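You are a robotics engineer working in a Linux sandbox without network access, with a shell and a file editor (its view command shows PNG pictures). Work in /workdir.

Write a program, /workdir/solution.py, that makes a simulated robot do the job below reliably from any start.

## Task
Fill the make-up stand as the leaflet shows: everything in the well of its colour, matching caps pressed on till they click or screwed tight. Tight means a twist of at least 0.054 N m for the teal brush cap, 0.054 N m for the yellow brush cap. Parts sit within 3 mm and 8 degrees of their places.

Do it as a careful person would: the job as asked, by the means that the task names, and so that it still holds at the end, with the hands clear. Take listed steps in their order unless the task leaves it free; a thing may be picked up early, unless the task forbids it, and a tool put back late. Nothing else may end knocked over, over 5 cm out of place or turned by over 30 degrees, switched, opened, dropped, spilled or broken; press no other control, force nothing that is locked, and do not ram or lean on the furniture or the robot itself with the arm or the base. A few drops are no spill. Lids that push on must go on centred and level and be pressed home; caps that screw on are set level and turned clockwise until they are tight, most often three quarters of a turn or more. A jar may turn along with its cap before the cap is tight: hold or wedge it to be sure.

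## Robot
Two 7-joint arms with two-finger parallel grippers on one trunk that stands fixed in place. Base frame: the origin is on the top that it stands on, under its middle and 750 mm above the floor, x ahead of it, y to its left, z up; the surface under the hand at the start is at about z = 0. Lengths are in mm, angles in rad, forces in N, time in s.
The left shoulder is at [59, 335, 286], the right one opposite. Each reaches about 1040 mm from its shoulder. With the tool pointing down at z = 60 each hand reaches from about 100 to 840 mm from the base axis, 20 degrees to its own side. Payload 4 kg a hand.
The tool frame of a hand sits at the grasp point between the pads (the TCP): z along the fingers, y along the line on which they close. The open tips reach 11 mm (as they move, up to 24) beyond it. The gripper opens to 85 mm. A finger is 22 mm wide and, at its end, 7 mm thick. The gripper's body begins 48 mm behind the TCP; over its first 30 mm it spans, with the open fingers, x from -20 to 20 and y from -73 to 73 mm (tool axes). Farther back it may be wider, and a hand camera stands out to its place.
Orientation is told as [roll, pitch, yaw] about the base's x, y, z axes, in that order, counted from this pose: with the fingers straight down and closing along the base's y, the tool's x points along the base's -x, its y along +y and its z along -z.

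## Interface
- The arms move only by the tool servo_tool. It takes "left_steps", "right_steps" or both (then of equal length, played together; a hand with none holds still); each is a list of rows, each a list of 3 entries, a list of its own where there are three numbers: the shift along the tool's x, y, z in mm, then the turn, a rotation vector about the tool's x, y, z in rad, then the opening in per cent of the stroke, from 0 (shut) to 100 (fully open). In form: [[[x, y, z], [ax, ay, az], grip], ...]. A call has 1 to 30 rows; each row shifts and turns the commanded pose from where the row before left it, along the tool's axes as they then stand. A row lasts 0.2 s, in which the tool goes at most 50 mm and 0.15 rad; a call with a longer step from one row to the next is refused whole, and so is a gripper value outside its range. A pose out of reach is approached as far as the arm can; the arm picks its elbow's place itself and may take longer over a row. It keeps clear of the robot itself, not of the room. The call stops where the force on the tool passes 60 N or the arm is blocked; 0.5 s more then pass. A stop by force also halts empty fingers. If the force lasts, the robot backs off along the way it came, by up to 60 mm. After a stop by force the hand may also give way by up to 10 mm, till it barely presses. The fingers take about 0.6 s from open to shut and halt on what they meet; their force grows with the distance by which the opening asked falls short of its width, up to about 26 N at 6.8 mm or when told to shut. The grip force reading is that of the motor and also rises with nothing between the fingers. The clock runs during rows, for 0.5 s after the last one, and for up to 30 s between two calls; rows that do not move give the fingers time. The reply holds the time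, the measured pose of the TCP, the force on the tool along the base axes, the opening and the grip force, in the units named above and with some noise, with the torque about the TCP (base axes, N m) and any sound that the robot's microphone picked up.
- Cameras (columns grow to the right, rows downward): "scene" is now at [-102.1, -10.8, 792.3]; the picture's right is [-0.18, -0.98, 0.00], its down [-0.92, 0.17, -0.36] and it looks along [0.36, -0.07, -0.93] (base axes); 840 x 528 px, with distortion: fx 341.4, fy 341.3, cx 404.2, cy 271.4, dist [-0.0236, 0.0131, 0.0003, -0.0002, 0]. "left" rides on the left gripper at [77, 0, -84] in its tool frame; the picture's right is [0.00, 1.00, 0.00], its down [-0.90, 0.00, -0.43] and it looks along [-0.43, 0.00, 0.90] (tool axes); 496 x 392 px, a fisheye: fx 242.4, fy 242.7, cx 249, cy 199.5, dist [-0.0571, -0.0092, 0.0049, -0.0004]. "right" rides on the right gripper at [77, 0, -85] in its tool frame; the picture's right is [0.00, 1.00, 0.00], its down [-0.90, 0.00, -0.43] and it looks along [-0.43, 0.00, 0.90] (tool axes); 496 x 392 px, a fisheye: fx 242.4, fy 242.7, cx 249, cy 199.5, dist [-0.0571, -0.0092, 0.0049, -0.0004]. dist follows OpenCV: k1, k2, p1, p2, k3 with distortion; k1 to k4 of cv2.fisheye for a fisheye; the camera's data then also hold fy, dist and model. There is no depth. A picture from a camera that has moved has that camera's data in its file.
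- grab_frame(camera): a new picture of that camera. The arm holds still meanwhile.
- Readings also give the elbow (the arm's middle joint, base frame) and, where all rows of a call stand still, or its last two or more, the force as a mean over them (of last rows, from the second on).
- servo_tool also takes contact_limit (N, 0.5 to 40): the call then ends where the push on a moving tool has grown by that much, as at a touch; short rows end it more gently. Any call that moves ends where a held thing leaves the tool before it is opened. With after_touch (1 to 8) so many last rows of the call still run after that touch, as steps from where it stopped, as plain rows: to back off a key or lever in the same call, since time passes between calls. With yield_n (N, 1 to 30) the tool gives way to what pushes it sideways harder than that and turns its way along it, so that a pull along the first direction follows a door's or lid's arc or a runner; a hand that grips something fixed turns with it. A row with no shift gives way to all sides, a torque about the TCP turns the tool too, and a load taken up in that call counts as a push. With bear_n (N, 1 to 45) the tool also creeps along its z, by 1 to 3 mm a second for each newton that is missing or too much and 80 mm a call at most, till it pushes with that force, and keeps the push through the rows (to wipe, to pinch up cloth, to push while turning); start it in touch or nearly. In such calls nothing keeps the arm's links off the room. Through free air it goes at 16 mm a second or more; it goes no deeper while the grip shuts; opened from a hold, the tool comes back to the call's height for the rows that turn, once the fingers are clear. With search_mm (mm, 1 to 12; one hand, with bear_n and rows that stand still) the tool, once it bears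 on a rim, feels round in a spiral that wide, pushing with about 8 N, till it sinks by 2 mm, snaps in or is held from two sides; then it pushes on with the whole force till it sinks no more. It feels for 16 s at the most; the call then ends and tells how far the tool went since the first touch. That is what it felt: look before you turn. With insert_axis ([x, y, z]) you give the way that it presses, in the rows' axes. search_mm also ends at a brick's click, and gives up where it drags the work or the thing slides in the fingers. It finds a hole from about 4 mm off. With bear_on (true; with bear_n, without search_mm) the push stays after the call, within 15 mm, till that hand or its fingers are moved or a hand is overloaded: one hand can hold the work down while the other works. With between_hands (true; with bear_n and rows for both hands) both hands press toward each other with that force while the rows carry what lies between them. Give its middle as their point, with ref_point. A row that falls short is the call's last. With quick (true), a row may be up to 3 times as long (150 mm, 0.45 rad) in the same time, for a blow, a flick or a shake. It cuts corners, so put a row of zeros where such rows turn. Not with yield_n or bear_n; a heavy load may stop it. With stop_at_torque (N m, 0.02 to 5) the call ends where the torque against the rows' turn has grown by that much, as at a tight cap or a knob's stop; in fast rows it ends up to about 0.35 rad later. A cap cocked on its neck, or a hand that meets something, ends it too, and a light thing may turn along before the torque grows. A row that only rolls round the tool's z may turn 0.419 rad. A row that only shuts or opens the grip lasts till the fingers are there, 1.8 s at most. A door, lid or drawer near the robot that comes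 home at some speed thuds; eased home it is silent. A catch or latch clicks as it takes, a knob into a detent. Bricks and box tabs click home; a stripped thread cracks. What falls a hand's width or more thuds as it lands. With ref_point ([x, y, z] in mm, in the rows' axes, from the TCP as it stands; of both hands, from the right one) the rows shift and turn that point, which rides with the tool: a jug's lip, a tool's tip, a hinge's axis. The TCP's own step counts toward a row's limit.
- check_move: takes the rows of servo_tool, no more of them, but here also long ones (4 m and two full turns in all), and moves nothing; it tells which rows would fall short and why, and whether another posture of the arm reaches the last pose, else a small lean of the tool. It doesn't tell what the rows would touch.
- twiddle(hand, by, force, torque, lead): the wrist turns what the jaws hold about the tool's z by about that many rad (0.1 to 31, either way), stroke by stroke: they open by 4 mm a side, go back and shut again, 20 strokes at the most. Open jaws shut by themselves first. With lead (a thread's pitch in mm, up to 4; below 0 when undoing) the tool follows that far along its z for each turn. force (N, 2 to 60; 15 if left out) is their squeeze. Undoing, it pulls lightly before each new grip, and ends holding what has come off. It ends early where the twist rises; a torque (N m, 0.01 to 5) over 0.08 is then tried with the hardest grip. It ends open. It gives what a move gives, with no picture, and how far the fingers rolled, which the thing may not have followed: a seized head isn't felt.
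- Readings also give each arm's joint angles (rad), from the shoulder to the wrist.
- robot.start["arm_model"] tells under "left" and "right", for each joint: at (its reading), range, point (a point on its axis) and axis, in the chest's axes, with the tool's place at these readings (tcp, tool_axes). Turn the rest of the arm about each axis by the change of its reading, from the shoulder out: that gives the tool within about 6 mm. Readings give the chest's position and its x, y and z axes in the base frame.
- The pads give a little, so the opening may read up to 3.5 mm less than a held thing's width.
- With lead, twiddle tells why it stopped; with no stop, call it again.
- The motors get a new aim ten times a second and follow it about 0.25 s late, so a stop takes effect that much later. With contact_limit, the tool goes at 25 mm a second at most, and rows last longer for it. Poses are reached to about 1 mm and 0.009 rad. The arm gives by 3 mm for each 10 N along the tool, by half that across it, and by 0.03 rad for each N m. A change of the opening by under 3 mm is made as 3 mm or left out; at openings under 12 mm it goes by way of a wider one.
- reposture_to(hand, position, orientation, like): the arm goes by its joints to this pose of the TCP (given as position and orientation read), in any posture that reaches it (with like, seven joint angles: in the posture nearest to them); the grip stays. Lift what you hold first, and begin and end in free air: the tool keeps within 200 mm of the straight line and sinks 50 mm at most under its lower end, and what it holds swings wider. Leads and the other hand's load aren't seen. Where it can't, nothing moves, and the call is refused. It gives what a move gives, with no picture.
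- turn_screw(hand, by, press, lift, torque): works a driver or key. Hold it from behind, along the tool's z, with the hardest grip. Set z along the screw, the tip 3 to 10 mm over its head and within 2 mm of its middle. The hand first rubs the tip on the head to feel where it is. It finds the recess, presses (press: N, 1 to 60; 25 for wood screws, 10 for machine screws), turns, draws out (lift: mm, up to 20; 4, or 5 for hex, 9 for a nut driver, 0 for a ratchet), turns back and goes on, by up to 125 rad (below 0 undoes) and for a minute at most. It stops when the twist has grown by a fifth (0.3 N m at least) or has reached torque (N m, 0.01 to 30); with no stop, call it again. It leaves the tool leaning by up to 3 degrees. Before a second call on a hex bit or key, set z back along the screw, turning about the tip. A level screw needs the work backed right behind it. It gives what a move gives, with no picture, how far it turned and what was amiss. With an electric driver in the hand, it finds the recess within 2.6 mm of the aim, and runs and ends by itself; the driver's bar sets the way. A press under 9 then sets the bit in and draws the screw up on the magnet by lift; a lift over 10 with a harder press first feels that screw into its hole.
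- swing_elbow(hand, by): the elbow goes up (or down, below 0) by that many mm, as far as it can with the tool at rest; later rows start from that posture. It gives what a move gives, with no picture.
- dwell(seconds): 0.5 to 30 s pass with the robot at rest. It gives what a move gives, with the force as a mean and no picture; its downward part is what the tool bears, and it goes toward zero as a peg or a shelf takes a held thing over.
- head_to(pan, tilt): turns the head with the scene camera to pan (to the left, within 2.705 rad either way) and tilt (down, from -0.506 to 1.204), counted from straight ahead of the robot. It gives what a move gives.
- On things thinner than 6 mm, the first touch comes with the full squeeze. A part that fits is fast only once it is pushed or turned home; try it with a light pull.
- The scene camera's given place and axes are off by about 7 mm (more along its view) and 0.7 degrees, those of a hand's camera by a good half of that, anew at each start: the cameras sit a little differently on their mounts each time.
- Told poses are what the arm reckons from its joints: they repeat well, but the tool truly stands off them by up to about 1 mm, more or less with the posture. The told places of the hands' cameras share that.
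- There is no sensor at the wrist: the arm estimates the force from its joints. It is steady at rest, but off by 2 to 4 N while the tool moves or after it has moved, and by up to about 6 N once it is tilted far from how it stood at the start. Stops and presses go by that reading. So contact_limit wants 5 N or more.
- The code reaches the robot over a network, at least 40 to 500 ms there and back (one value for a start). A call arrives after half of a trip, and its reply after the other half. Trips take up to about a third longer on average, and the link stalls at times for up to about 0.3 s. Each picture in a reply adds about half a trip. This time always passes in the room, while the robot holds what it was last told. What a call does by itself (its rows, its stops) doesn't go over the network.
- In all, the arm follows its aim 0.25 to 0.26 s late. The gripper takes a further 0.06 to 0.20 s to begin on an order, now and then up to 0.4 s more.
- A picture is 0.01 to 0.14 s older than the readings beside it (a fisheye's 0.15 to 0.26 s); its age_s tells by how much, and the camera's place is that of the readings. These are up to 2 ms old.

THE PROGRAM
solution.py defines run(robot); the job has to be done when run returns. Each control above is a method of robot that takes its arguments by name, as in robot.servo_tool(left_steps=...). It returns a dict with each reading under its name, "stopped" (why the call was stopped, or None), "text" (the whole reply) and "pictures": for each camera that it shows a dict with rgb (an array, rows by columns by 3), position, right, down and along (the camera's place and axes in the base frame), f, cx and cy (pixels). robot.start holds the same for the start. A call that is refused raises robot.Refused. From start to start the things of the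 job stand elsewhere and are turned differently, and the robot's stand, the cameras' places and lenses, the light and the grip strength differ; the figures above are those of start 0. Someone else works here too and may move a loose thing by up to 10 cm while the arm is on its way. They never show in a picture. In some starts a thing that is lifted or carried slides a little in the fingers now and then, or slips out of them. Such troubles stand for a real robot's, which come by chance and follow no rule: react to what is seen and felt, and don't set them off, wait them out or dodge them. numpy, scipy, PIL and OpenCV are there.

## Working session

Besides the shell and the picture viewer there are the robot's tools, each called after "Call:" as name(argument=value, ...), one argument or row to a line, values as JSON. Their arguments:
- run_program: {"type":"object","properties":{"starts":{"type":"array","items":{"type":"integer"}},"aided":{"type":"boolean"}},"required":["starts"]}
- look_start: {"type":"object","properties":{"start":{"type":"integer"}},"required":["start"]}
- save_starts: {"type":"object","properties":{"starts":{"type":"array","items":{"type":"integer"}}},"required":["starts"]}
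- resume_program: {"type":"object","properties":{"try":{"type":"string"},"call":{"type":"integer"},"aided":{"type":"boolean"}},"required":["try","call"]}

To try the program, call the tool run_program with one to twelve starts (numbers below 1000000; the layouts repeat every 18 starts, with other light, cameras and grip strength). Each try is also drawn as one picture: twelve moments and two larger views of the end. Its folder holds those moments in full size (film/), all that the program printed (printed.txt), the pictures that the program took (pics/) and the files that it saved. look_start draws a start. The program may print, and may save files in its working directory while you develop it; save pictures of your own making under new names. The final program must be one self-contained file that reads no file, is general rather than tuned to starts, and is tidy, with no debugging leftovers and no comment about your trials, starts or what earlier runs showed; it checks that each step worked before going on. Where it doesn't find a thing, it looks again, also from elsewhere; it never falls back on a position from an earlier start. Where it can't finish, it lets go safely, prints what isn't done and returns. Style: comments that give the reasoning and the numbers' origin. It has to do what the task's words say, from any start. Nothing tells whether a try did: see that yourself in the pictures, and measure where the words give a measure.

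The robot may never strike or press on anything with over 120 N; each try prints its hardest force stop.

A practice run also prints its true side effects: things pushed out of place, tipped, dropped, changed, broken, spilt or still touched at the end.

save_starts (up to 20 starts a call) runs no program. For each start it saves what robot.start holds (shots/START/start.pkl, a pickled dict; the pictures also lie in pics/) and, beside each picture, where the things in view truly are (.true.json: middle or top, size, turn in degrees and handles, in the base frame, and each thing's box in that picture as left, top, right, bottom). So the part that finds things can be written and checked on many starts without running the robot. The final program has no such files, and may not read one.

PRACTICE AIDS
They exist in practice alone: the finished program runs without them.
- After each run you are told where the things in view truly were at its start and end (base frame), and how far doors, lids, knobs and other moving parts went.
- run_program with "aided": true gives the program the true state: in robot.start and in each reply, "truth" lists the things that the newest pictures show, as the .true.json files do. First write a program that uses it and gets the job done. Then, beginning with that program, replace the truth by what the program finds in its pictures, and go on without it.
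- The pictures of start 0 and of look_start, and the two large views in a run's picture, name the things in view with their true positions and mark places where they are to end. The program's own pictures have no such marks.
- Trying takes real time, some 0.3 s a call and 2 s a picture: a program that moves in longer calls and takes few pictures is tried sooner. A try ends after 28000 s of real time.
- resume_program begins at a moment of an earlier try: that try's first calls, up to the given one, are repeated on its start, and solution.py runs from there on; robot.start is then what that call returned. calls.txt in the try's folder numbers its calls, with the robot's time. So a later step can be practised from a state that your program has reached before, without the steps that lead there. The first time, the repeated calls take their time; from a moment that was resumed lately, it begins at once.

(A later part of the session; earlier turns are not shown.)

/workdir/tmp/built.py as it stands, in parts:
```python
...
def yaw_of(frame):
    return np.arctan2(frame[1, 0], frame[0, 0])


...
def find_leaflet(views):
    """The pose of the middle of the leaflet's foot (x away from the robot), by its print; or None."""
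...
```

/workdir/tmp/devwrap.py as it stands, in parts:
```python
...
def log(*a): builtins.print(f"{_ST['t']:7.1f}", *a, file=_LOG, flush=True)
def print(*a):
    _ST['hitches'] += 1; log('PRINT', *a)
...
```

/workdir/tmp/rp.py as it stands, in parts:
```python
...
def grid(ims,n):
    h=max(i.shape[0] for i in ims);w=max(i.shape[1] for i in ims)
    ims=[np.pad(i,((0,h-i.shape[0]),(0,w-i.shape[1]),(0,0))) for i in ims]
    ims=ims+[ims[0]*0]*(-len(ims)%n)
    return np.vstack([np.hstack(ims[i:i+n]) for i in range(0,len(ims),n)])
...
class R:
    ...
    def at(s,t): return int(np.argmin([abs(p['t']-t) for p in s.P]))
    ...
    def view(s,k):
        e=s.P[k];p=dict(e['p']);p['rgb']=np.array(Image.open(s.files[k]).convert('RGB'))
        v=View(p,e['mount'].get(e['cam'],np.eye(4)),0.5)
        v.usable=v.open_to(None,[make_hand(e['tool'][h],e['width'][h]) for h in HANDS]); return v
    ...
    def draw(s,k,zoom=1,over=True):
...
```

Call:
run_program(
  starts=[16,5,13,17,1,8],
  aided=true,
)

```text
start 16: the program ran to its end; ended at 524 s after 149 calls; force stops 0; side effects: none; picture: runs/025_start16/film.png
truly, at the start (base frame, mm): make-up stand middle [275.0, -13.0, 15.0], turned -95.0 degrees; pink lipstick middle [157.0, 251.0, 9.0], turned -89.0 degrees; red lipstick middle [207.0, 166.0, 44.0], turned -53.0 degrees; purple lipstick middle [153.0, 281.0, 9.0], turned -89.0 degrees; orange lipstick middle [368.0, 169.0, 44.0], turned 143.0 degrees; teal nail polish middle [238.0, 213.0, 33.0], turned 170.0 degrees; yellow nail polish middle [367.0, 281.0, 33.0], turned -59.0 degrees; blue blusher brush middle [385.0, 210.0, 65.0], turned 90.0 degrees; pink lipstick cap middle [328.0, -161.0, 30.0], turned -154.0 degrees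; red lipstick cap middle [218.0, -273.0, 30.0], turned 1.0 degrees; purple lipstick cap middle [390.0, -293.0, 30.0], turned 76.0 degrees; orange lipstick cap middle [267.0, -350.0, 30.0], turned 110.0 degrees; teal brush cap middle [380.0, -171.0, 18.0], turned 10.0 degrees; yellow brush cap middle [207.0, -235.0, 18.0], turned 175.0 degrees; make-up stand leaflet middle [540.0, -1.0, 133.0], turned -90.0 degrees; cream trolley middle [488.0, 525.0, 382.0], turned -90.0 degrees
truly, at the end (base frame, mm): make-up stand middle [275.0, -13.0, 15.0], turned -95.0 degrees; pink lipstick middle [157.0, 251.0, 9.0], turned -89.0 degrees; red lipstick middle [207.0, 166.0, 44.0], turned -53.0 degrees; purple lipstick middle [153.0, 281.0, 9.0], turned -89.0 degrees; orange lipstick middle [368.0, 169.0, 44.0], turned 143.0 degrees; teal nail polish middle [314.0, 39.0, 39.0], turned 174.0 degrees; yellow nail polish middle [304.0, -72.0, 39.0], turned -97.0 degrees; blue blusher brush middle [385.0, 210.0, 65.0], turned 90.0 degrees; pink lipstick cap middle [328.0, -161.0, 30.0], turned -154.0 degrees; red lipstick cap middle [219.0, -273.0, 30.0], turned 1.0 degrees; purple lipstick cap middle [390.0, -293.0, 30.0], turned 76.0 degrees; orange lipstick cap middle [267.0, -350.0, 30.0], turned 110.0 degrees; teal brush cap middle [314.0, 39.0, 60.0], turned -157.0 degrees; yellow brush cap middle [304.0, -72.0, 60.0], turned -165.0 degrees; make-up stand leaflet middle [540.0, -1.0, 133.0], turned -90.0 degrees; make-up stand fittings board middle [310.0, -256.0, 17.0], turned -87.0 degrees
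truly, parts that move: trolley castor turns from 0 (shut) to 360 (open) degrees: 0 at the start, 0 to 0 on the way, 0 at the end; top white drawer unit drawer slides from 0 (shut) to 475 (open) mm: 0 at the start, 0 to 0 on the way, 0 at the end
CAPPED
done 4 hitches 0

start 5: the program ran to its end; ended at 930 s after 306 calls; force stops 0; side effects: none; picture: runs/025_start5/film.png
truly, at the start (base frame, mm): make-up stand middle [235.0, 63.0, 15.0], turned -92.0 degrees; pink lipstick middle [152.0, 210.0, 44.0], turned 72.0 degrees; red lipstick middle [223.0, 321.0, 44.0], turned 152.0 degrees; purple lipstick middle [212.0, 439.0, 9.0], turned -177.0 degrees; orange lipstick middle [173.0, 385.0, 44.0], turned -104.0 degrees; teal nail polish middle [303.0, 316.0, 33.0], turned 100.0 degrees; yellow nail polish middle [300.0, 429.0, 14.0], turned 73.0 degrees; blue blusher brush middle [335.0, 260.0, 65.0], turned 90.0 degrees; pink lipstick cap middle [177.0, -262.0, 30.0], turned 90.0 degrees; red lipstick cap middle [124.0, -152.0, 10.0], turned 91.0 degrees; purple lipstick cap middle [272.0, -143.0, 30.0], turned -15.0 degrees; orange lipstick cap middle [250.0, -218.0, 30.0], turned -142.0 degrees; teal brush cap middle [77.0, -204.0, 10.0], turned -96.0 degrees; yellow brush cap middle [247.0, -289.0, 18.0], turned -63.0 degrees; make-up stand leaflet middle [485.0, 53.0, 133.0], turned -90.0 degrees; make-up stand parts board middle [260.0, 290.0, 16.0], turned -90.0 degrees
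truly, at the end (base frame, mm): make-up stand middle [235.0, 63.0, 15.0], turned -92.0 degrees; pink lipstick middle [152.0, 210.0, 44.0], turned 72.0 degrees; red lipstick middle [223.0, 321.0, 44.0], turned 153.0 degrees; purple lipstick middle [212.0, 439.0, 9.0], turned -177.0 degrees; orange lipstick middle [173.0, 385.0, 44.0], turned -104.0 degrees; teal nail polish middle [271.0, 118.0, 39.0], turned -5.0 degrees; yellow nail polish middle [268.0, 6.0, 39.0], turned 88.0 degrees; blue blusher brush middle [335.0, 260.0, 65.0], turned 90.0 degrees; pink lipstick cap middle [177.0, -262.0, 30.0], turned 90.0 degrees; red lipstick cap middle [124.0, -152.0, 10.0], turned 91.0 degrees; purple lipstick cap middle [272.0, -143.0, 30.0], turned -15.0 degrees; orange lipstick cap middle [250.0, -218.0, 30.0], turned -142.0 degrees; teal brush cap middle [271.0, 118.0, 60.0], turned -6.0 degrees; yellow brush cap middle [247.0, -289.0, 18.0], turned -63.0 degrees; make-up stand parts board middle [260.0, 290.0, 16.0], turned -90.0 degrees; make-up stand leaflet middle [494.0, 52.0, 133.0], turned -92.0 degrees
truly, parts that move: trolley castor turns from 0 (shut) to 360 (open) degrees: 0 at the start, 0 to 0 on the way, 0 at the end; trolley wheel turns from 0 (shut) to 360 (open) degrees: 0 at the start, 0 to 0 on the way, 0 at the end
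CAPPED
done 2 hitches 6

start 13: the program ran to its end; ended at 620 s after 188 calls; force stops 0; side effects: none; picture: runs/025_start13/film.png
truly, at the start (base frame, mm): make-up stand middle [267.0, -15.0, 15.0], turned -92.0 degrees; pink lipstick middle [411.0, 323.0, 44.0], turned -68.0 degrees; red lipstick middle [337.0, 276.0, 44.0], turned -174.0 degrees; purple lipstick middle [468.0, 277.0, 9.0], turned 89.0 degrees; orange lipstick middle [339.0, 211.0, 44.0], turned -4.0 degrees; teal nail polish middle [264.0, 162.0, 33.0], turned -33.0 degrees; yellow nail polish middle [358.0, 326.0, 33.0], turned -36.0 degrees; blue blusher brush middle [385.0, 210.0, 65.0], turned 90.0 degrees; pink lipstick cap middle [235.0, -203.0, 30.0], turned 132.0 degrees; red lipstick cap middle [341.0, -381.0, 10.0], turned -1.0 degrees; purple lipstick cap middle [393.0, -305.0, 30.0], turned 1.0 degrees; orange lipstick cap middle [288.0, -248.0, 30.0], turned -58.0 degrees; teal brush cap middle [403.0, -397.0, 10.0], turned -97.0 degrees; yellow brush cap middle [395.0, -206.0, 18.0], turned 62.0 degrees; make-up stand leaflet middle [549.0, -60.0, 133.0], turned -91.0 degrees; make-up stand parts board middle [310.0, 240.0, 16.0], turned -90.0 degrees
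truly, at the end (base frame, mm): make-up stand middle [267.0, -15.0, 15.0], turned -92.0 degrees; pink lipstick middle [411.0, 323.0, 44.0], turned -68.0 degrees; red lipstick middle [337.0, 276.0, 44.0], turned -174.0 degrees; purple lipstick middle [468.0, 277.0, 9.0], turned 89.0 degrees; orange lipstick middle [339.0, 211.0, 44.0], turned -4.0 degrees; teal nail polish middle [302.0, 40.0, 39.0], turned -3.0 degrees; yellow nail polish middle [299.0, -72.0, 39.0], turned -4.0 degrees; blue blusher brush middle [385.0, 210.0, 65.0], turned 90.0 degrees; pink lipstick cap middle [235.0, -203.0, 30.0], turned 132.0 degrees; red lipstick cap middle [341.0, -381.0, 10.0], turned -1.0 degrees; purple lipstick cap middle [393.0, -305.0, 30.0], turned 1.0 degrees; orange lipstick cap middle [288.0, -248.0, 30.0], turned -58.0 degrees; teal brush cap middle [302.0, 40.0, 60.0], turned -74.0 degrees; yellow brush cap middle [299.0, -72.0, 60.0], turned -170.0 degrees; make-up stand leaflet middle [549.0, -60.0, 133.0], turned -91.0 degrees; make-up stand fittings board middle [311.0, -255.0, 17.0], turned -95.0 degrees
truly, parts that move: trolley castor turns from 0 (shut) to 360 (open) degrees: 0 at the start, 0 to 0 on the way, 0 at the end; top white drawer unit drawer slides from 0 (shut) to 475 (open) mm: 0 at the start, 0 to 0 on the way, 0 at the end
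CAPPED
done 4 hitches 0

start 17: the program ran to its end; ended at 555 s after 164 calls; force stops 0; side effects: none; picture: runs/025_start17/film.png
truly, at the start (base frame, mm): make-up stand middle [267.0, -108.0, 15.0], turned -92.0 degrees; pink lipstick middle [381.0, 283.0, 9.0], turned -1.0 degrees; red lipstick middle [355.0, 154.0, 44.0], turned -41.0 degrees; purple lipstick middle [333.0, 283.0, 9.0], turned 180.0 degrees; orange lipstick middle [313.0, 115.0, 44.0], turned 49.0 degrees; teal nail polish middle [249.0, 159.0, 33.0], turned 87.0 degrees; yellow nail polish middle [326.0, 63.0, 33.0], turned -172.0 degrees; blue blusher brush middle [385.0, 110.0, 65.0], turned 90.0 degrees; pink lipstick cap middle [219.0, -373.0, 30.0], turned -167.0 degrees; red lipstick cap middle [164.0, -273.0, 10.0], turned 90.0 degrees; purple lipstick cap middle [294.0, -263.0, 30.0], turned 54.0 degrees; orange lipstick cap middle [248.0, -330.0, 30.0], turned 161.0 degrees; teal brush cap middle [278.0, -277.0, 18.0], turned 27.0 degrees; yellow brush cap middle [289.0, -370.0, 18.0], turned -147.0 degrees; make-up stand leaflet middle [542.0, -126.0, 133.0], turned -85.0 degrees; make-up stand fittings board middle [310.0, -360.0, 17.0], turned -90.0 degrees
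truly, at the end (base frame, mm): make-up stand middle [267.0, -108.0, 15.0], turned -92.0 degrees; pink lipstick middle [381.0, 283.0, 9.0], turned -1.0 degrees; red lipstick middle [355.0, 154.0, 44.0], turned -41.0 degrees; purple lipstick middle [333.0, 283.0, 9.0], turned 180.0 degrees; orange lipstick middle [313.0, 115.0, 44.0], turned 49.0 degrees; teal nail polish middle [303.0, -53.0, 39.0], turned 87.0 degrees; yellow nail polish middle [299.0, -164.0, 39.0], turned 176.0 degrees; blue blusher brush middle [385.0, 110.0, 65.0], turned 90.0 degrees; pink lipstick cap middle [219.0, -373.0, 30.0], turned -167.0 degrees; red lipstick cap middle [164.0, -273.0, 10.0], turned 90.0 degrees; purple lipstick cap middle [295.0, -263.0, 30.0], turned 54.0 degrees; orange lipstick cap middle [248.0, -330.0, 30.0], turned 161.0 degrees; teal brush cap middle [303.0, -53.0, 60.0], turned 155.0 degrees; yellow brush cap middle [299.0, -164.0, 60.0], turned -38.0 degrees; make-up stand leaflet middle [542.0, -126.0, 133.0], turned -85.0 degrees; make-up stand parts board middle [310.0, 140.0, 16.0], turned -90.0 degrees
truly, parts that move: trolley castor turns from 0 (shut) to 360 (open) degrees: 0 at the start, 0 to 0 on the way, 0 at the end; top white drawer unit drawer slides from 0 (shut) to 475 (open) mm: 0 at the start, 0 to 0 on the way, 0 at the end
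CAPPED
done 4 hitches 1

start 1: the program ran to its end; ended at 630 s after 167 calls; force stops 0; side effects: none; picture: runs/025_start1/film.png
truly, at the start (base frame, mm): make-up stand middle [269.0, -58.0, 15.0], turned 104.0 degrees; pink lipstick middle [235.0, 128.0, 44.0], turned 90.0 degrees; red lipstick middle [275.0, 132.0, 44.0], turned 97.0 degrees; purple lipstick middle [228.0, 183.0, 44.0], turned -169.0 degrees; orange lipstick middle [342.0, 187.0, 44.0], turned -174.0 degrees; teal nail polish middle [417.0, 205.0, 33.0], turned -57.0 degrees; yellow nail polish middle [363.0, 114.0, 33.0], turned -160.0 degrees; blue blusher brush middle [385.0, 160.0, 65.0], turned 90.0 degrees; pink lipstick cap middle [437.0, -383.0, 10.0], turned 75.0 degrees; red lipstick cap middle [177.0, -334.0, 10.0], turned -98.0 degrees; purple lipstick cap middle [275.0, -366.0, 30.0], turned -5.0 degrees; orange lipstick cap middle [302.0, -307.0, 30.0], turned -111.0 degrees; teal brush cap middle [186.0, -306.0, 10.0], turned 48.0 degrees; yellow brush cap middle [328.0, -254.0, 18.0], turned 141.0 degrees; make-up stand leaflet middle [561.0, -37.0, 133.0], turned -93.0 degrees; dark brown hand towel middle [488.0, -601.0, 13.0], its own corners [[571.0, -734.0, 3.0], [286.0, -634.0, 4.0], [335.0, -684.0, 4.0], [549.0, -759.0, 9.0]], 27% lying open
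truly, at the end (base frame, mm): make-up stand middle [269.0, -58.0, 15.0], turned 104.0 degrees; pink lipstick middle [235.0, 128.0, 44.0], turned 90.0 degrees; red lipstick middle [275.0, 132.0, 44.0], turned 97.0 degrees; purple lipstick middle [228.0, 183.0, 44.0], turned -169.0 degrees; orange lipstick middle [342.0, 187.0, 44.0], turned -174.0 degrees; teal nail polish middle [249.0, -120.0, 39.0], turned -78.0 degrees; yellow nail polish middle [223.0, -11.0, 39.0], turned -166.0 degrees; blue blusher brush middle [385.0, 160.0, 65.0], turned 90.0 degrees; pink lipstick cap middle [437.0, -383.0, 10.0], turned 75.0 degrees; red lipstick cap middle [177.0, -334.0, 10.0], turned -98.0 degrees; purple lipstick cap middle [275.0, -366.0, 30.0], turned -5.0 degrees; orange lipstick cap middle [302.0, -307.0, 30.0], turned -111.0 degrees; teal brush cap middle [249.0, -120.0, 60.0], turned 124.0 degrees; yellow brush cap middle [223.0, -11.0, 60.0], turned -131.0 degrees; make-up stand leaflet middle [561.0, -37.0, 133.0], turned -93.0 degrees; make-up stand parts board middle [310.0, 190.0, 16.0], turned -90.0 degrees
truly, parts that move: trolley castor turns from 0 (shut) to 360 (open) degrees: 0 at the start, 0 to 0 on the way, 0 at the end; top white drawer unit drawer slides from 0 (shut) to 475 (open) mm: 0 at the start, 0 to 0 on the way, 0 at the end
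CAPPED
done 4 hitches 0

start 8: the program ran to its end; ended at 654 s after 201 calls; force stops 0; side effects: none; picture: runs/025_start8/film.png
truly, at the start (base frame, mm): make-up stand middle [281.0, 87.0, 15.0], turned -179.0 degrees; pink lipstick middle [287.0, 217.0, 44.0], turned 14.0 degrees; red lipstick middle [335.0, 255.0, 44.0], turned 89.0 degrees; purple lipstick middle [280.0, 281.0, 44.0], turned 63.0 degrees; orange lipstick middle [204.0, 217.0, 44.0], turned -41.0 degrees; teal nail polish middle [206.0, 336.0, 33.0], turned -135.0 degrees; yellow nail polish middle [391.0, 321.0, 33.0], turned 28.0 degrees; blue blusher brush middle [385.0, 260.0, 65.0], turned 90.0 degrees; pink lipstick cap middle [293.0, -277.0, 30.0], turned 135.0 degrees; red lipstick cap middle [395.0, -260.0, 30.0], turned 76.0 degrees; purple lipstick cap middle [205.0, -291.0, 30.0], turned -159.0 degrees; orange lipstick cap middle [219.0, -166.0, 30.0], turned 53.0 degrees; teal brush cap middle [357.0, -114.0, 18.0], turned 75.0 degrees; yellow brush cap middle [192.0, -217.0, 16.0], turned -98.0 degrees; cream trolley middle [488.0, 575.0, 382.0], turned -90.0 degrees; make-up stand leaflet middle [547.0, 58.0, 133.0], turned -95.0 degrees
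truly, at the end (base frame, mm): make-up stand middle [281.0, 87.0, 15.0], turned -179.0 degrees; pink lipstick middle [287.0, 217.0, 44.0], turned 14.0 degrees; red lipstick middle [335.0, 255.0, 44.0], turned 89.0 degrees; purple lipstick middle [280.0, 281.0, 44.0], turned 63.0 degrees; orange lipstick middle [204.0, 217.0, 44.0], turned -42.0 degrees; teal nail polish middle [337.0, 53.0, 39.0], turned -91.0 degrees; yellow nail polish middle [226.0, 52.0, 39.0], turned -1.0 degrees; blue blusher brush middle [385.0, 260.0, 65.0], turned 90.0 degrees; pink lipstick cap middle [293.0, -277.0, 30.0], turned 135.0 degrees; red lipstick cap middle [395.0, -260.0, 30.0], turned 76.0 degrees; purple lipstick cap middle [205.0, -291.0, 30.0], turned -159.0 degrees; orange lipstick cap middle [219.0, -166.0, 30.0], turned 53.0 degrees; teal brush cap middle [337.0, 53.0, 60.0], turned 130.0 degrees; yellow brush cap middle [226.0, 52.0, 60.0], turned -165.0 degrees; make-up stand leaflet middle [547.0, 58.0, 133.0], turned -95.0 degrees; make-up stand parts board middle [310.0, 290.0, 16.0], turned -90.0 degrees
truly, parts that move: trolley castor turns from 0 (shut) to 360 (open) degrees: 0 at the start, 0 to 0 on the way, 0 at the end; trolley wheel turns from 0 (shut) to 360 (open) degrees: 0 at the start, 0 to 0 on the way, 0 at the end; top white drawer unit drawer slides from 0 (shut) to 475 (open) mm: 0 at the start, 0 to 0 on the way, 0 at the end
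CAPPED
done 4 hitches 1
```

```bash
cd /workdir; for f in runs/025_*/log.txt; do echo $f; grep -A4 "EXP sink" $f | grep -q . ; awk '/EXP sink/{printf "%s ", $NF} /insert.release.grip/{r=1} r&&/refit .*brush cap/{sub(/.*err/,""); printf "| rel %s", $0; r=0} /twiddle/{match($0,/rolled: [0-9.-]+/); printf " tw %s", substr($0,RSTART+8,RLENGTH-8)} /screw_tight.grip/{print ""} /PRINT/{print "\n   " substr($0,1,120)}' $f; done; cat tmp/m0.txt | grep -v True
```

```text
runs/025_start1/log.txt
| rel  [-0.2  0.5  0.1] tilt 92/92
     298.7 PRINT teal brush cap: the teal nail polish may have been moved
22.7 -1.4 | rel  [-0.5 -0.7 -0. ] tilt 0/0 tw 12.497 tw 0.157
-1.2 | rel  [ 1.1  2.2 -0. ] tilt 0/0 tw 12.409 tw 0.157
runs/025_start13/log.txt
| rel  [-1.2  0.1  0.1] tilt 92/92
     211.4 PRINT teal brush cap: the teal brush cap has slid far in the grip
5.7 | rel  [ 2.4 -3.1 -4. ] tilt 0/18 tw 13.998 tw 5.62 tw 0.035
-1.3 | rel  [-1.   0.4  0. ] tilt 0/0 tw 12.689 tw 0.052
runs/025_start16/log.txt
| rel  [-0.8 -0.7  0.2] tilt 92/9228.0 28.0 -0.1 | rel  [ 0.7 -1.1  0. ] tilt 0/0 tw 12.497 tw 0.052

     347.8 PRINT brush cap: the yellow brush cap may have been moved
4.6 | rel  [ 0.3  1.2 -4. ] tilt 0/12 tw 12.566 tw 0.035
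runs/025_start17/log.txt
| rel  [-0.8  1.6  0.1] tilt 92/92
     214.3 PRINT teal brush cap: the stand may have been moved
5.4 | rel  [ 1.7  2.7 -4. ] tilt 0/15
     266.4 PRINT brush cap: the right hand met something
 tw 12.566 tw 0.035
6.6 | rel  [-2.5 -1.6 -4. ] tilt 0/13 tw 13.998 tw 2.723 tw 0.035
runs/025_start5/log.txt

     169.5 PRINT yellow nail polish: the right arm stopped: stopped in row 9 (right hand): the held thing left the tool; th

     171.8 PRINT nail polish: the yellow nail polish is out of the hand

     244.0 PRINT nail polish: the yellow nail polish may have been moved

     287.2 PRINT teal nail polish: the left arm stopped: stopped in row 8 (left hand): the held thing left the tool; the co

     289.6 PRINT nail polish: the teal nail polish is out of the hand

     362.9 PRINT yellow nail polish: the right arm stopped: stopped in row 6 (right hand): the held thing left the tool; th

     365.2 PRINT nail polish: the yellow nail polish is out of the hand
| rel  [ 0.8 -0.1  0.3] tilt 92/926.9 | rel  [ 2.2  2.5 -4. ] tilt 0/16 tw 12.776runs/025_start8/log.txt

     111.2 PRINT teal nail polish: the left arm stopped: stopped in row 5 (left hand): the held thing left the tool; the co

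     113.6 PRINT nail polish: the teal nail polish is out of the hand
| rel  [-0.8  0.6  0.3] tilt 92/924.9 | rel  [ 2.9 -3.3 -4. ] tilt 0/18 tw 13.998 tw 3.176 tw 0.035
1.2 | rel  [-0.8  0.4 -0. ] tilt 0/0 tw 12.339 tw 0.035
3 purple lipstick cap [ 243.8 -195.    10. ] False shoves 0 12
1 purple lipstick [225.7  49.6   9.5] False shoves 0 22
25 purple lipstick [585.4 415.2   9.5] False shoves 0 12
68 purple lipstick [217.1 109.2   9.5] False shoves 0 16
150 stuck 3,1,25,68 shoved 9 poor grips 3 cpu 2482
```

```bash
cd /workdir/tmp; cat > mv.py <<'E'
"""what moved (boards, leaflet, trolley) and between which calls"""
from rp import *
for f in sorted(glob.glob(f'/workdir/runs/{sys.argv[1]}*/pics.pkl')):
    name=f.split('/')[-2];r=R(name);last={};L=open(r.dir+'/log.txt').read().split('\n')
    for e in r.P:
        for t in e['truth'] or []:
            n=t['name']
            if not any(w in n for w in ('board','leaflet','trolley')) and n!='make-up stand' or 'yaw' not in t: continue
            v=np.array([*t['centre'],t['yaw']])
            if n in last and abs(v-last[n][1]).max()>2.5:
                print(name,n[-14:],round(last[n][0]),round(e['t']),v-last[n][1])
                if '-v' in sys.argv and e['t']-last[n][0]<60 and n!='make-up stand':
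                    for l in L:
                        if l and l.split()[0][0].isdigit() and last[n][0]<float(l.split()[0])<=e['t'] and any(w in l for w in ('feel','grip','PRINT')): print('    ',l[:130])
            last[n]=(e['t'],v)
E
python3 mv.py 025 -v; python3 mv.py 02[014]; grep -B3 "slid far\|may have been" ../runs/025_start{1,13,17}/log.txt | cut -c15-170
```

```text
025_start5  stand leaflet 421 773 [ 9. -1.  0. -2.]
art1/log.txt-  298.7 #94 r insert.lower.feel 18 [ 252.2 -101.7  131.6] F [ 1.5 -1.3  0.6] w 20.4
art1/log.txt-  298.7 #95 pic 31
art1/log.txt-  298.7 inhand teal brush cap SLID [-0.6  0.   6. ] 4deg true [ 0.1 -0.1 -0.8]
art1/log.txt:  298.7 PRINT teal brush cap: the teal nail polish may have been moved

art13/log.txt-  211.4 #85 r insert.lower.feel 17 [305.2  24.1 123.8] F [ 2.1 -1.8  1. ] w 19.7
art13/log.txt-  211.4 #86 pic 31
art13/log.txt-  211.4 inhand teal brush cap SLID [0.1 0.  5.5] 8deg true [-0.1  0.2 -2.2]
art13/log.txt:  211.4 PRINT teal brush cap: the teal brush cap has slid far in the grip

art17/log.txt-  214.3 #80 r insert.lower.feel 17 [295.6 -35.  141.7] F [ 0.2  0.5 -0.7] w 18.0
art17/log.txt-  214.3 #81 pic 28
art17/log.txt-  214.3 inhand teal brush cap true [-1.   0.1 -0.2]
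art17/log.txt:  214.3 PRINT teal brush cap: the stand may have been moved
```

```bash
cd /workdir/tmp; python3 - <<'E'
from rp import *
ims=[]
for n,t in (('025_start1',298.7),('025_start13',211.4),('025_start17',214.3)):
    r=R(n);ims.append(r.draw(r.at(t)))
cv2.imwrite('o.png',grid(ims,3))
E
awk '$1>421 && $1<773' ../runs/025_start5/log.txt | grep "PLAN\|reposture\|FOUND" | cut -c1-150; grep "ROOM" ../runs/025_start5/log.txt
```

```text
  421.4 PLAN 7.5s teal nail polish [252.4 316.1  25.4] z[-0.83, -0.55, 0.04] right (0.45, 2, 2) 0.0 0 -> None
  486.6 FOUND teal nail polish [251.9 316.1  25.7] z[-0.85, -0.52, 0.05] err [-0.1 -0.9 -0.3] tilt 87/90
  486.6 PLAN 7.8s teal nail polish [251.9 316.1  25.7] z[-0.85, -0.52, 0.05] right (0.45, 2, 2) 0.0 0 -> None
  546.3 FOUND teal nail polish [251.3 316.5  25.2] z[-0.87, -0.49, 0.04] err [ 0.3 -0.5 -0.8] tilt 88/90
  546.3 PLAN 8.2s teal nail polish [251.3 316.5  25.2] z[-0.87, -0.49, 0.04] left (0.45, 1, 0) 0.0 0 -> None
  597.2 FOUND teal nail polish [253.7 318.   25.8] z[-0.89, -0.46, 0.02] err [ 0.7 -1.  -0.2] tilt 89/89
  597.2 PLAN 8.0s teal nail polish [253.7 318.   25.8] z[-0.89, -0.46, 0.02] left (0.45, 1, 0) 0.0 0 -> None
  643.8 #226 l review.look_round.travel.reposture 0 [251.5 317.3 220.1] F [-0.3  0.9 -0.2] w 0.0 q [ 0.1 -0.2  0.   2.3  0.   1.  -2.3] miss 0.0
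  656.1 FOUND teal nail polish [254.  318.7  26. ] z[-0.89, -0.45, 0.02] err [ 0.  -0.3 -0. ] tilt 89/90
  656.1 PLAN 7.2s teal nail polish [254.  318.7  26. ] z[-0.89, -0.45, 0.02] left (0.45, 1, 0) 0.0 0 -> None
  701.8 #245 l review.look_round.travel.reposture 0 [252.7 318.  219.6] F [-0.3  0.6 -0.4] w 0.0 q [ 0.1 -0.2  0.   2.3  0.   1.  -2.3] miss 0.01
  714.3 FOUND teal nail polish [263.4 319.4  22.7] z[-0.92, -0.4, 0.0] err [ 1.4  0.4 -6.3] tilt 90/69
  714.3 PLAN 12.1s teal nail polish [263.4 319.4  22.7] z[-0.92, -0.4, 0.0] right (90, 0) 2.3 40.0 -> [ 345. -234.   22.] z[0.0, 1.0, 0.0]
  769.6 PLAN 0.6s teal nail polish [ 345. -234.   22.] z[0.0, 1.0, 0.0] right (45, 0) 0.4 40.0 -> None
    0.0 ROOM [390.  51.] [255. 471.] [260.2 287.7] [ 260.2 -215.4]
   65.5 ROOM [390.  51.] [252. 477.] [260.7 289.6] [ 260.6 -210.9]
```

View /workdir/tmp/o.png

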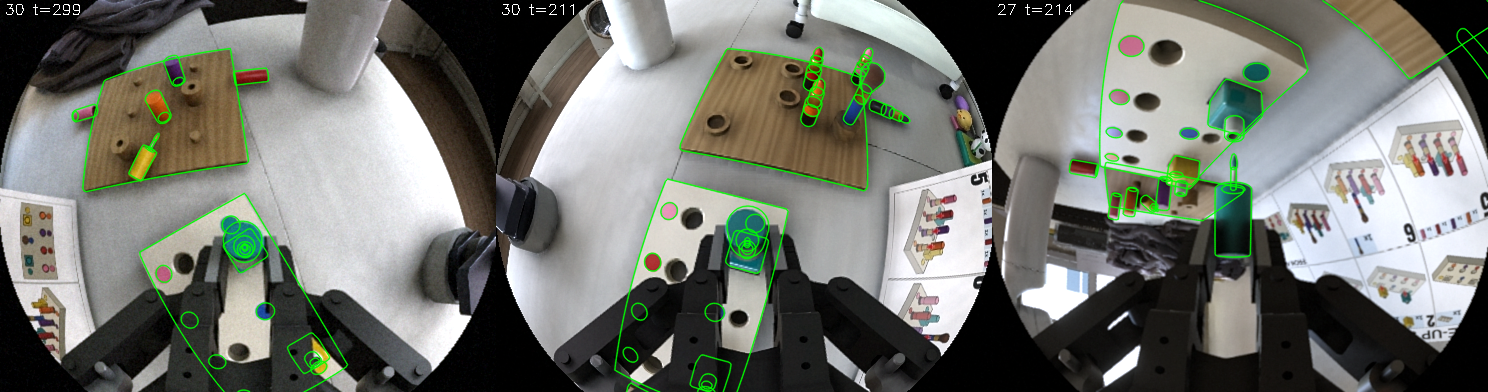

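```bash
cd /workdir/tmp; python3 - <<'E'
from rp import *
r=R('025_start5')
for t in (421,486,546,597,656,714):
    k=r.at(t+.3);vs=[r.view(j) for j in range(k-3,k+1)];f=find_leaflet(vs);print(t,None if f is None else (f[:2,3],np.degrees(yaw_of(f)).round(1)))
E
awk '($1>421 && $1<490) || ($1>714 && $1<773)' ../runs/025_start5/log.txt | grep "#" | grep -v "pic\|review.look_round.move" | cut -c1-150
```

```text
421 (array([390.,  51.]), np.float64(1.5))
486 (array([393.,  54.]), np.float64(-1.5))
546 (array([393.,  54.]), np.float64(-1.5))
597 (array([396.,  51.]), np.float64(-1.5))
656 (array([396.,  54.]), np.float64(-1.5))
714 (array([399.,  54.]), np.float64(-3.0))
  421.4 #158 r release.withdraw.move 11 [266.9   5.6 175.1] F [ 0.8  0.8 -1.6] w 40.2
  432.0 #160 l make_way.travel.move 9 [181.  366.4 449.3] F [ 0.7  0.3 -0.3] w 0.0 q [-0.1 -0.8 -0.   1.9  0.1  1.6 -2.4]
  438.6 #161 r approach.travel.move 30 [261.6 190.2 212. ] F [-0.3  0.7 -2. ] w 0.0 q [ 0.7  0.6 -0.6  1.5  0.3  0.9 -0.6]
  443.4 #162 r approach.travel.move 21 [257.4 301.5 174.3] F [ 0.7  0.  -0.8] w 0.0 q [ 1.2  0.7 -0.   1.4 -0.3  0.7 -2.5]
  447.7 #164 r approach.lower.feel 17 [259.2 300.5 107.5] F [ 0.5  1.8 -1.2] w 0.0
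  451.0 #166 r approach.lower.feel 12 [257.  318.1  72. ] F [ 0.5 -0.4  0.1] w 0.0
  452.9 #167 r advance.shove.feel 7 [256.9 318.2  67.3] F [ 1.2  0.8 -0.3] w 0.0 stopped in row 7 (right hand): TOUCH
  459.6 #168 r advance.shove.feel 30 [343.8 322.7  64.5] F [-0.4  2.2 -1.7] w 0.0
  466.1 #169 r advance.shove.feel 30 [427.4 328.   63.3] F [-1.5  1.  -0.2] w 0.0
  468.9 #170 r do_step.withdraw.move 11 [427.9 327.6 198.7] F [ 1.8  0.1 -2.4] w 0.0
  473.1 #171 r make_way.travel.move 17 [ 403.5 -329.2  244.9] F [ 0.1  0.2 -0.6] w 0.0 q [ 0.2  0.2  0.3  1.9 -0.1  1.1 -2.1]
  475.5 #172 l look_round.travel.move 9 [251.5 315.3 219.6] F [ 0.4 -0.6  0.2] w 0.0 q [ 0.1 -0.2  0.   2.3 -0.   1.  -2.3]
  731.0 #254 l make_way.travel.move 11 [104.8 211.4 450.1] F [-1.4  1.7 -0.8] w 0.0 q [ 1.2 -0.8 -0.   1.9 -0.   1.5  2.2]
  737.6 #255 r approach.travel.move 30 [301.6 159.1 221.6] F [ 1.  -0.8 -0.5] w 39.9 q [ 0.7  0.7 -0.7  1.2  0.5  1.4  0.7]
  740.8 #256 r approach.travel.move 13 [267.8 321.  174.8] F [ 0.9 -0.3 -0.7] w 39.9 q [ 1.1  1.2 -0.9  0.5  0.8  1.6  2.1]
  746.1 #258 r approach.lower.feel 22 [267.5 321.5  83.8] F [-0.6  2.5  0. ] w 39.9
  749.4 #260 r approach.lower.feel 12 [266.7 321.2  43.9] F [-0.6  1.2  0.8] w 39.9
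  750.6 #261 r g.take.grip 2 [266.7 321.3  44. ] F [-0.4  1.5  1. ] w 28.3
  753.4 #262 r deliver.withdraw.move 11 [267.6 321.1 181.7] F [ 0.8  0.7 -1.4] w 28.3
  758.5 #263 r carry.travel.move 19 [ 346.2 -237.8  181.7] F [-0.1  0.6 -2. ] w 28.3 q [-0.3  0.2 -0.7  2.1  0.2  0.9  1. ]
  765.6 #265 r deliver.lay_down.feel 30 [ 345.6 -238.4   44.5] F [-0.8  0.7  1.1] w 28.0 stopped in row 30 (right hand): TOUCH
  766.8 #266 r lay_down.release.grip 2 [ 345.6 -238.5   44.5] F [-0.5  0.6  0.2] w 39.9
  769.6 #267 r release.withdraw.move 11 [ 346.2 -238.2  175.6] F [ 0.7  0.1 -2.4] w 39.9
  772.8 #268 r approach.travel.move 10 [ 345.1 -187.   170.9] F [ 0.7  0.5 -1.1] w 39.9 q [ 0.6  0.7 -0.5  1.8  0.6  1.5  0.2]
```

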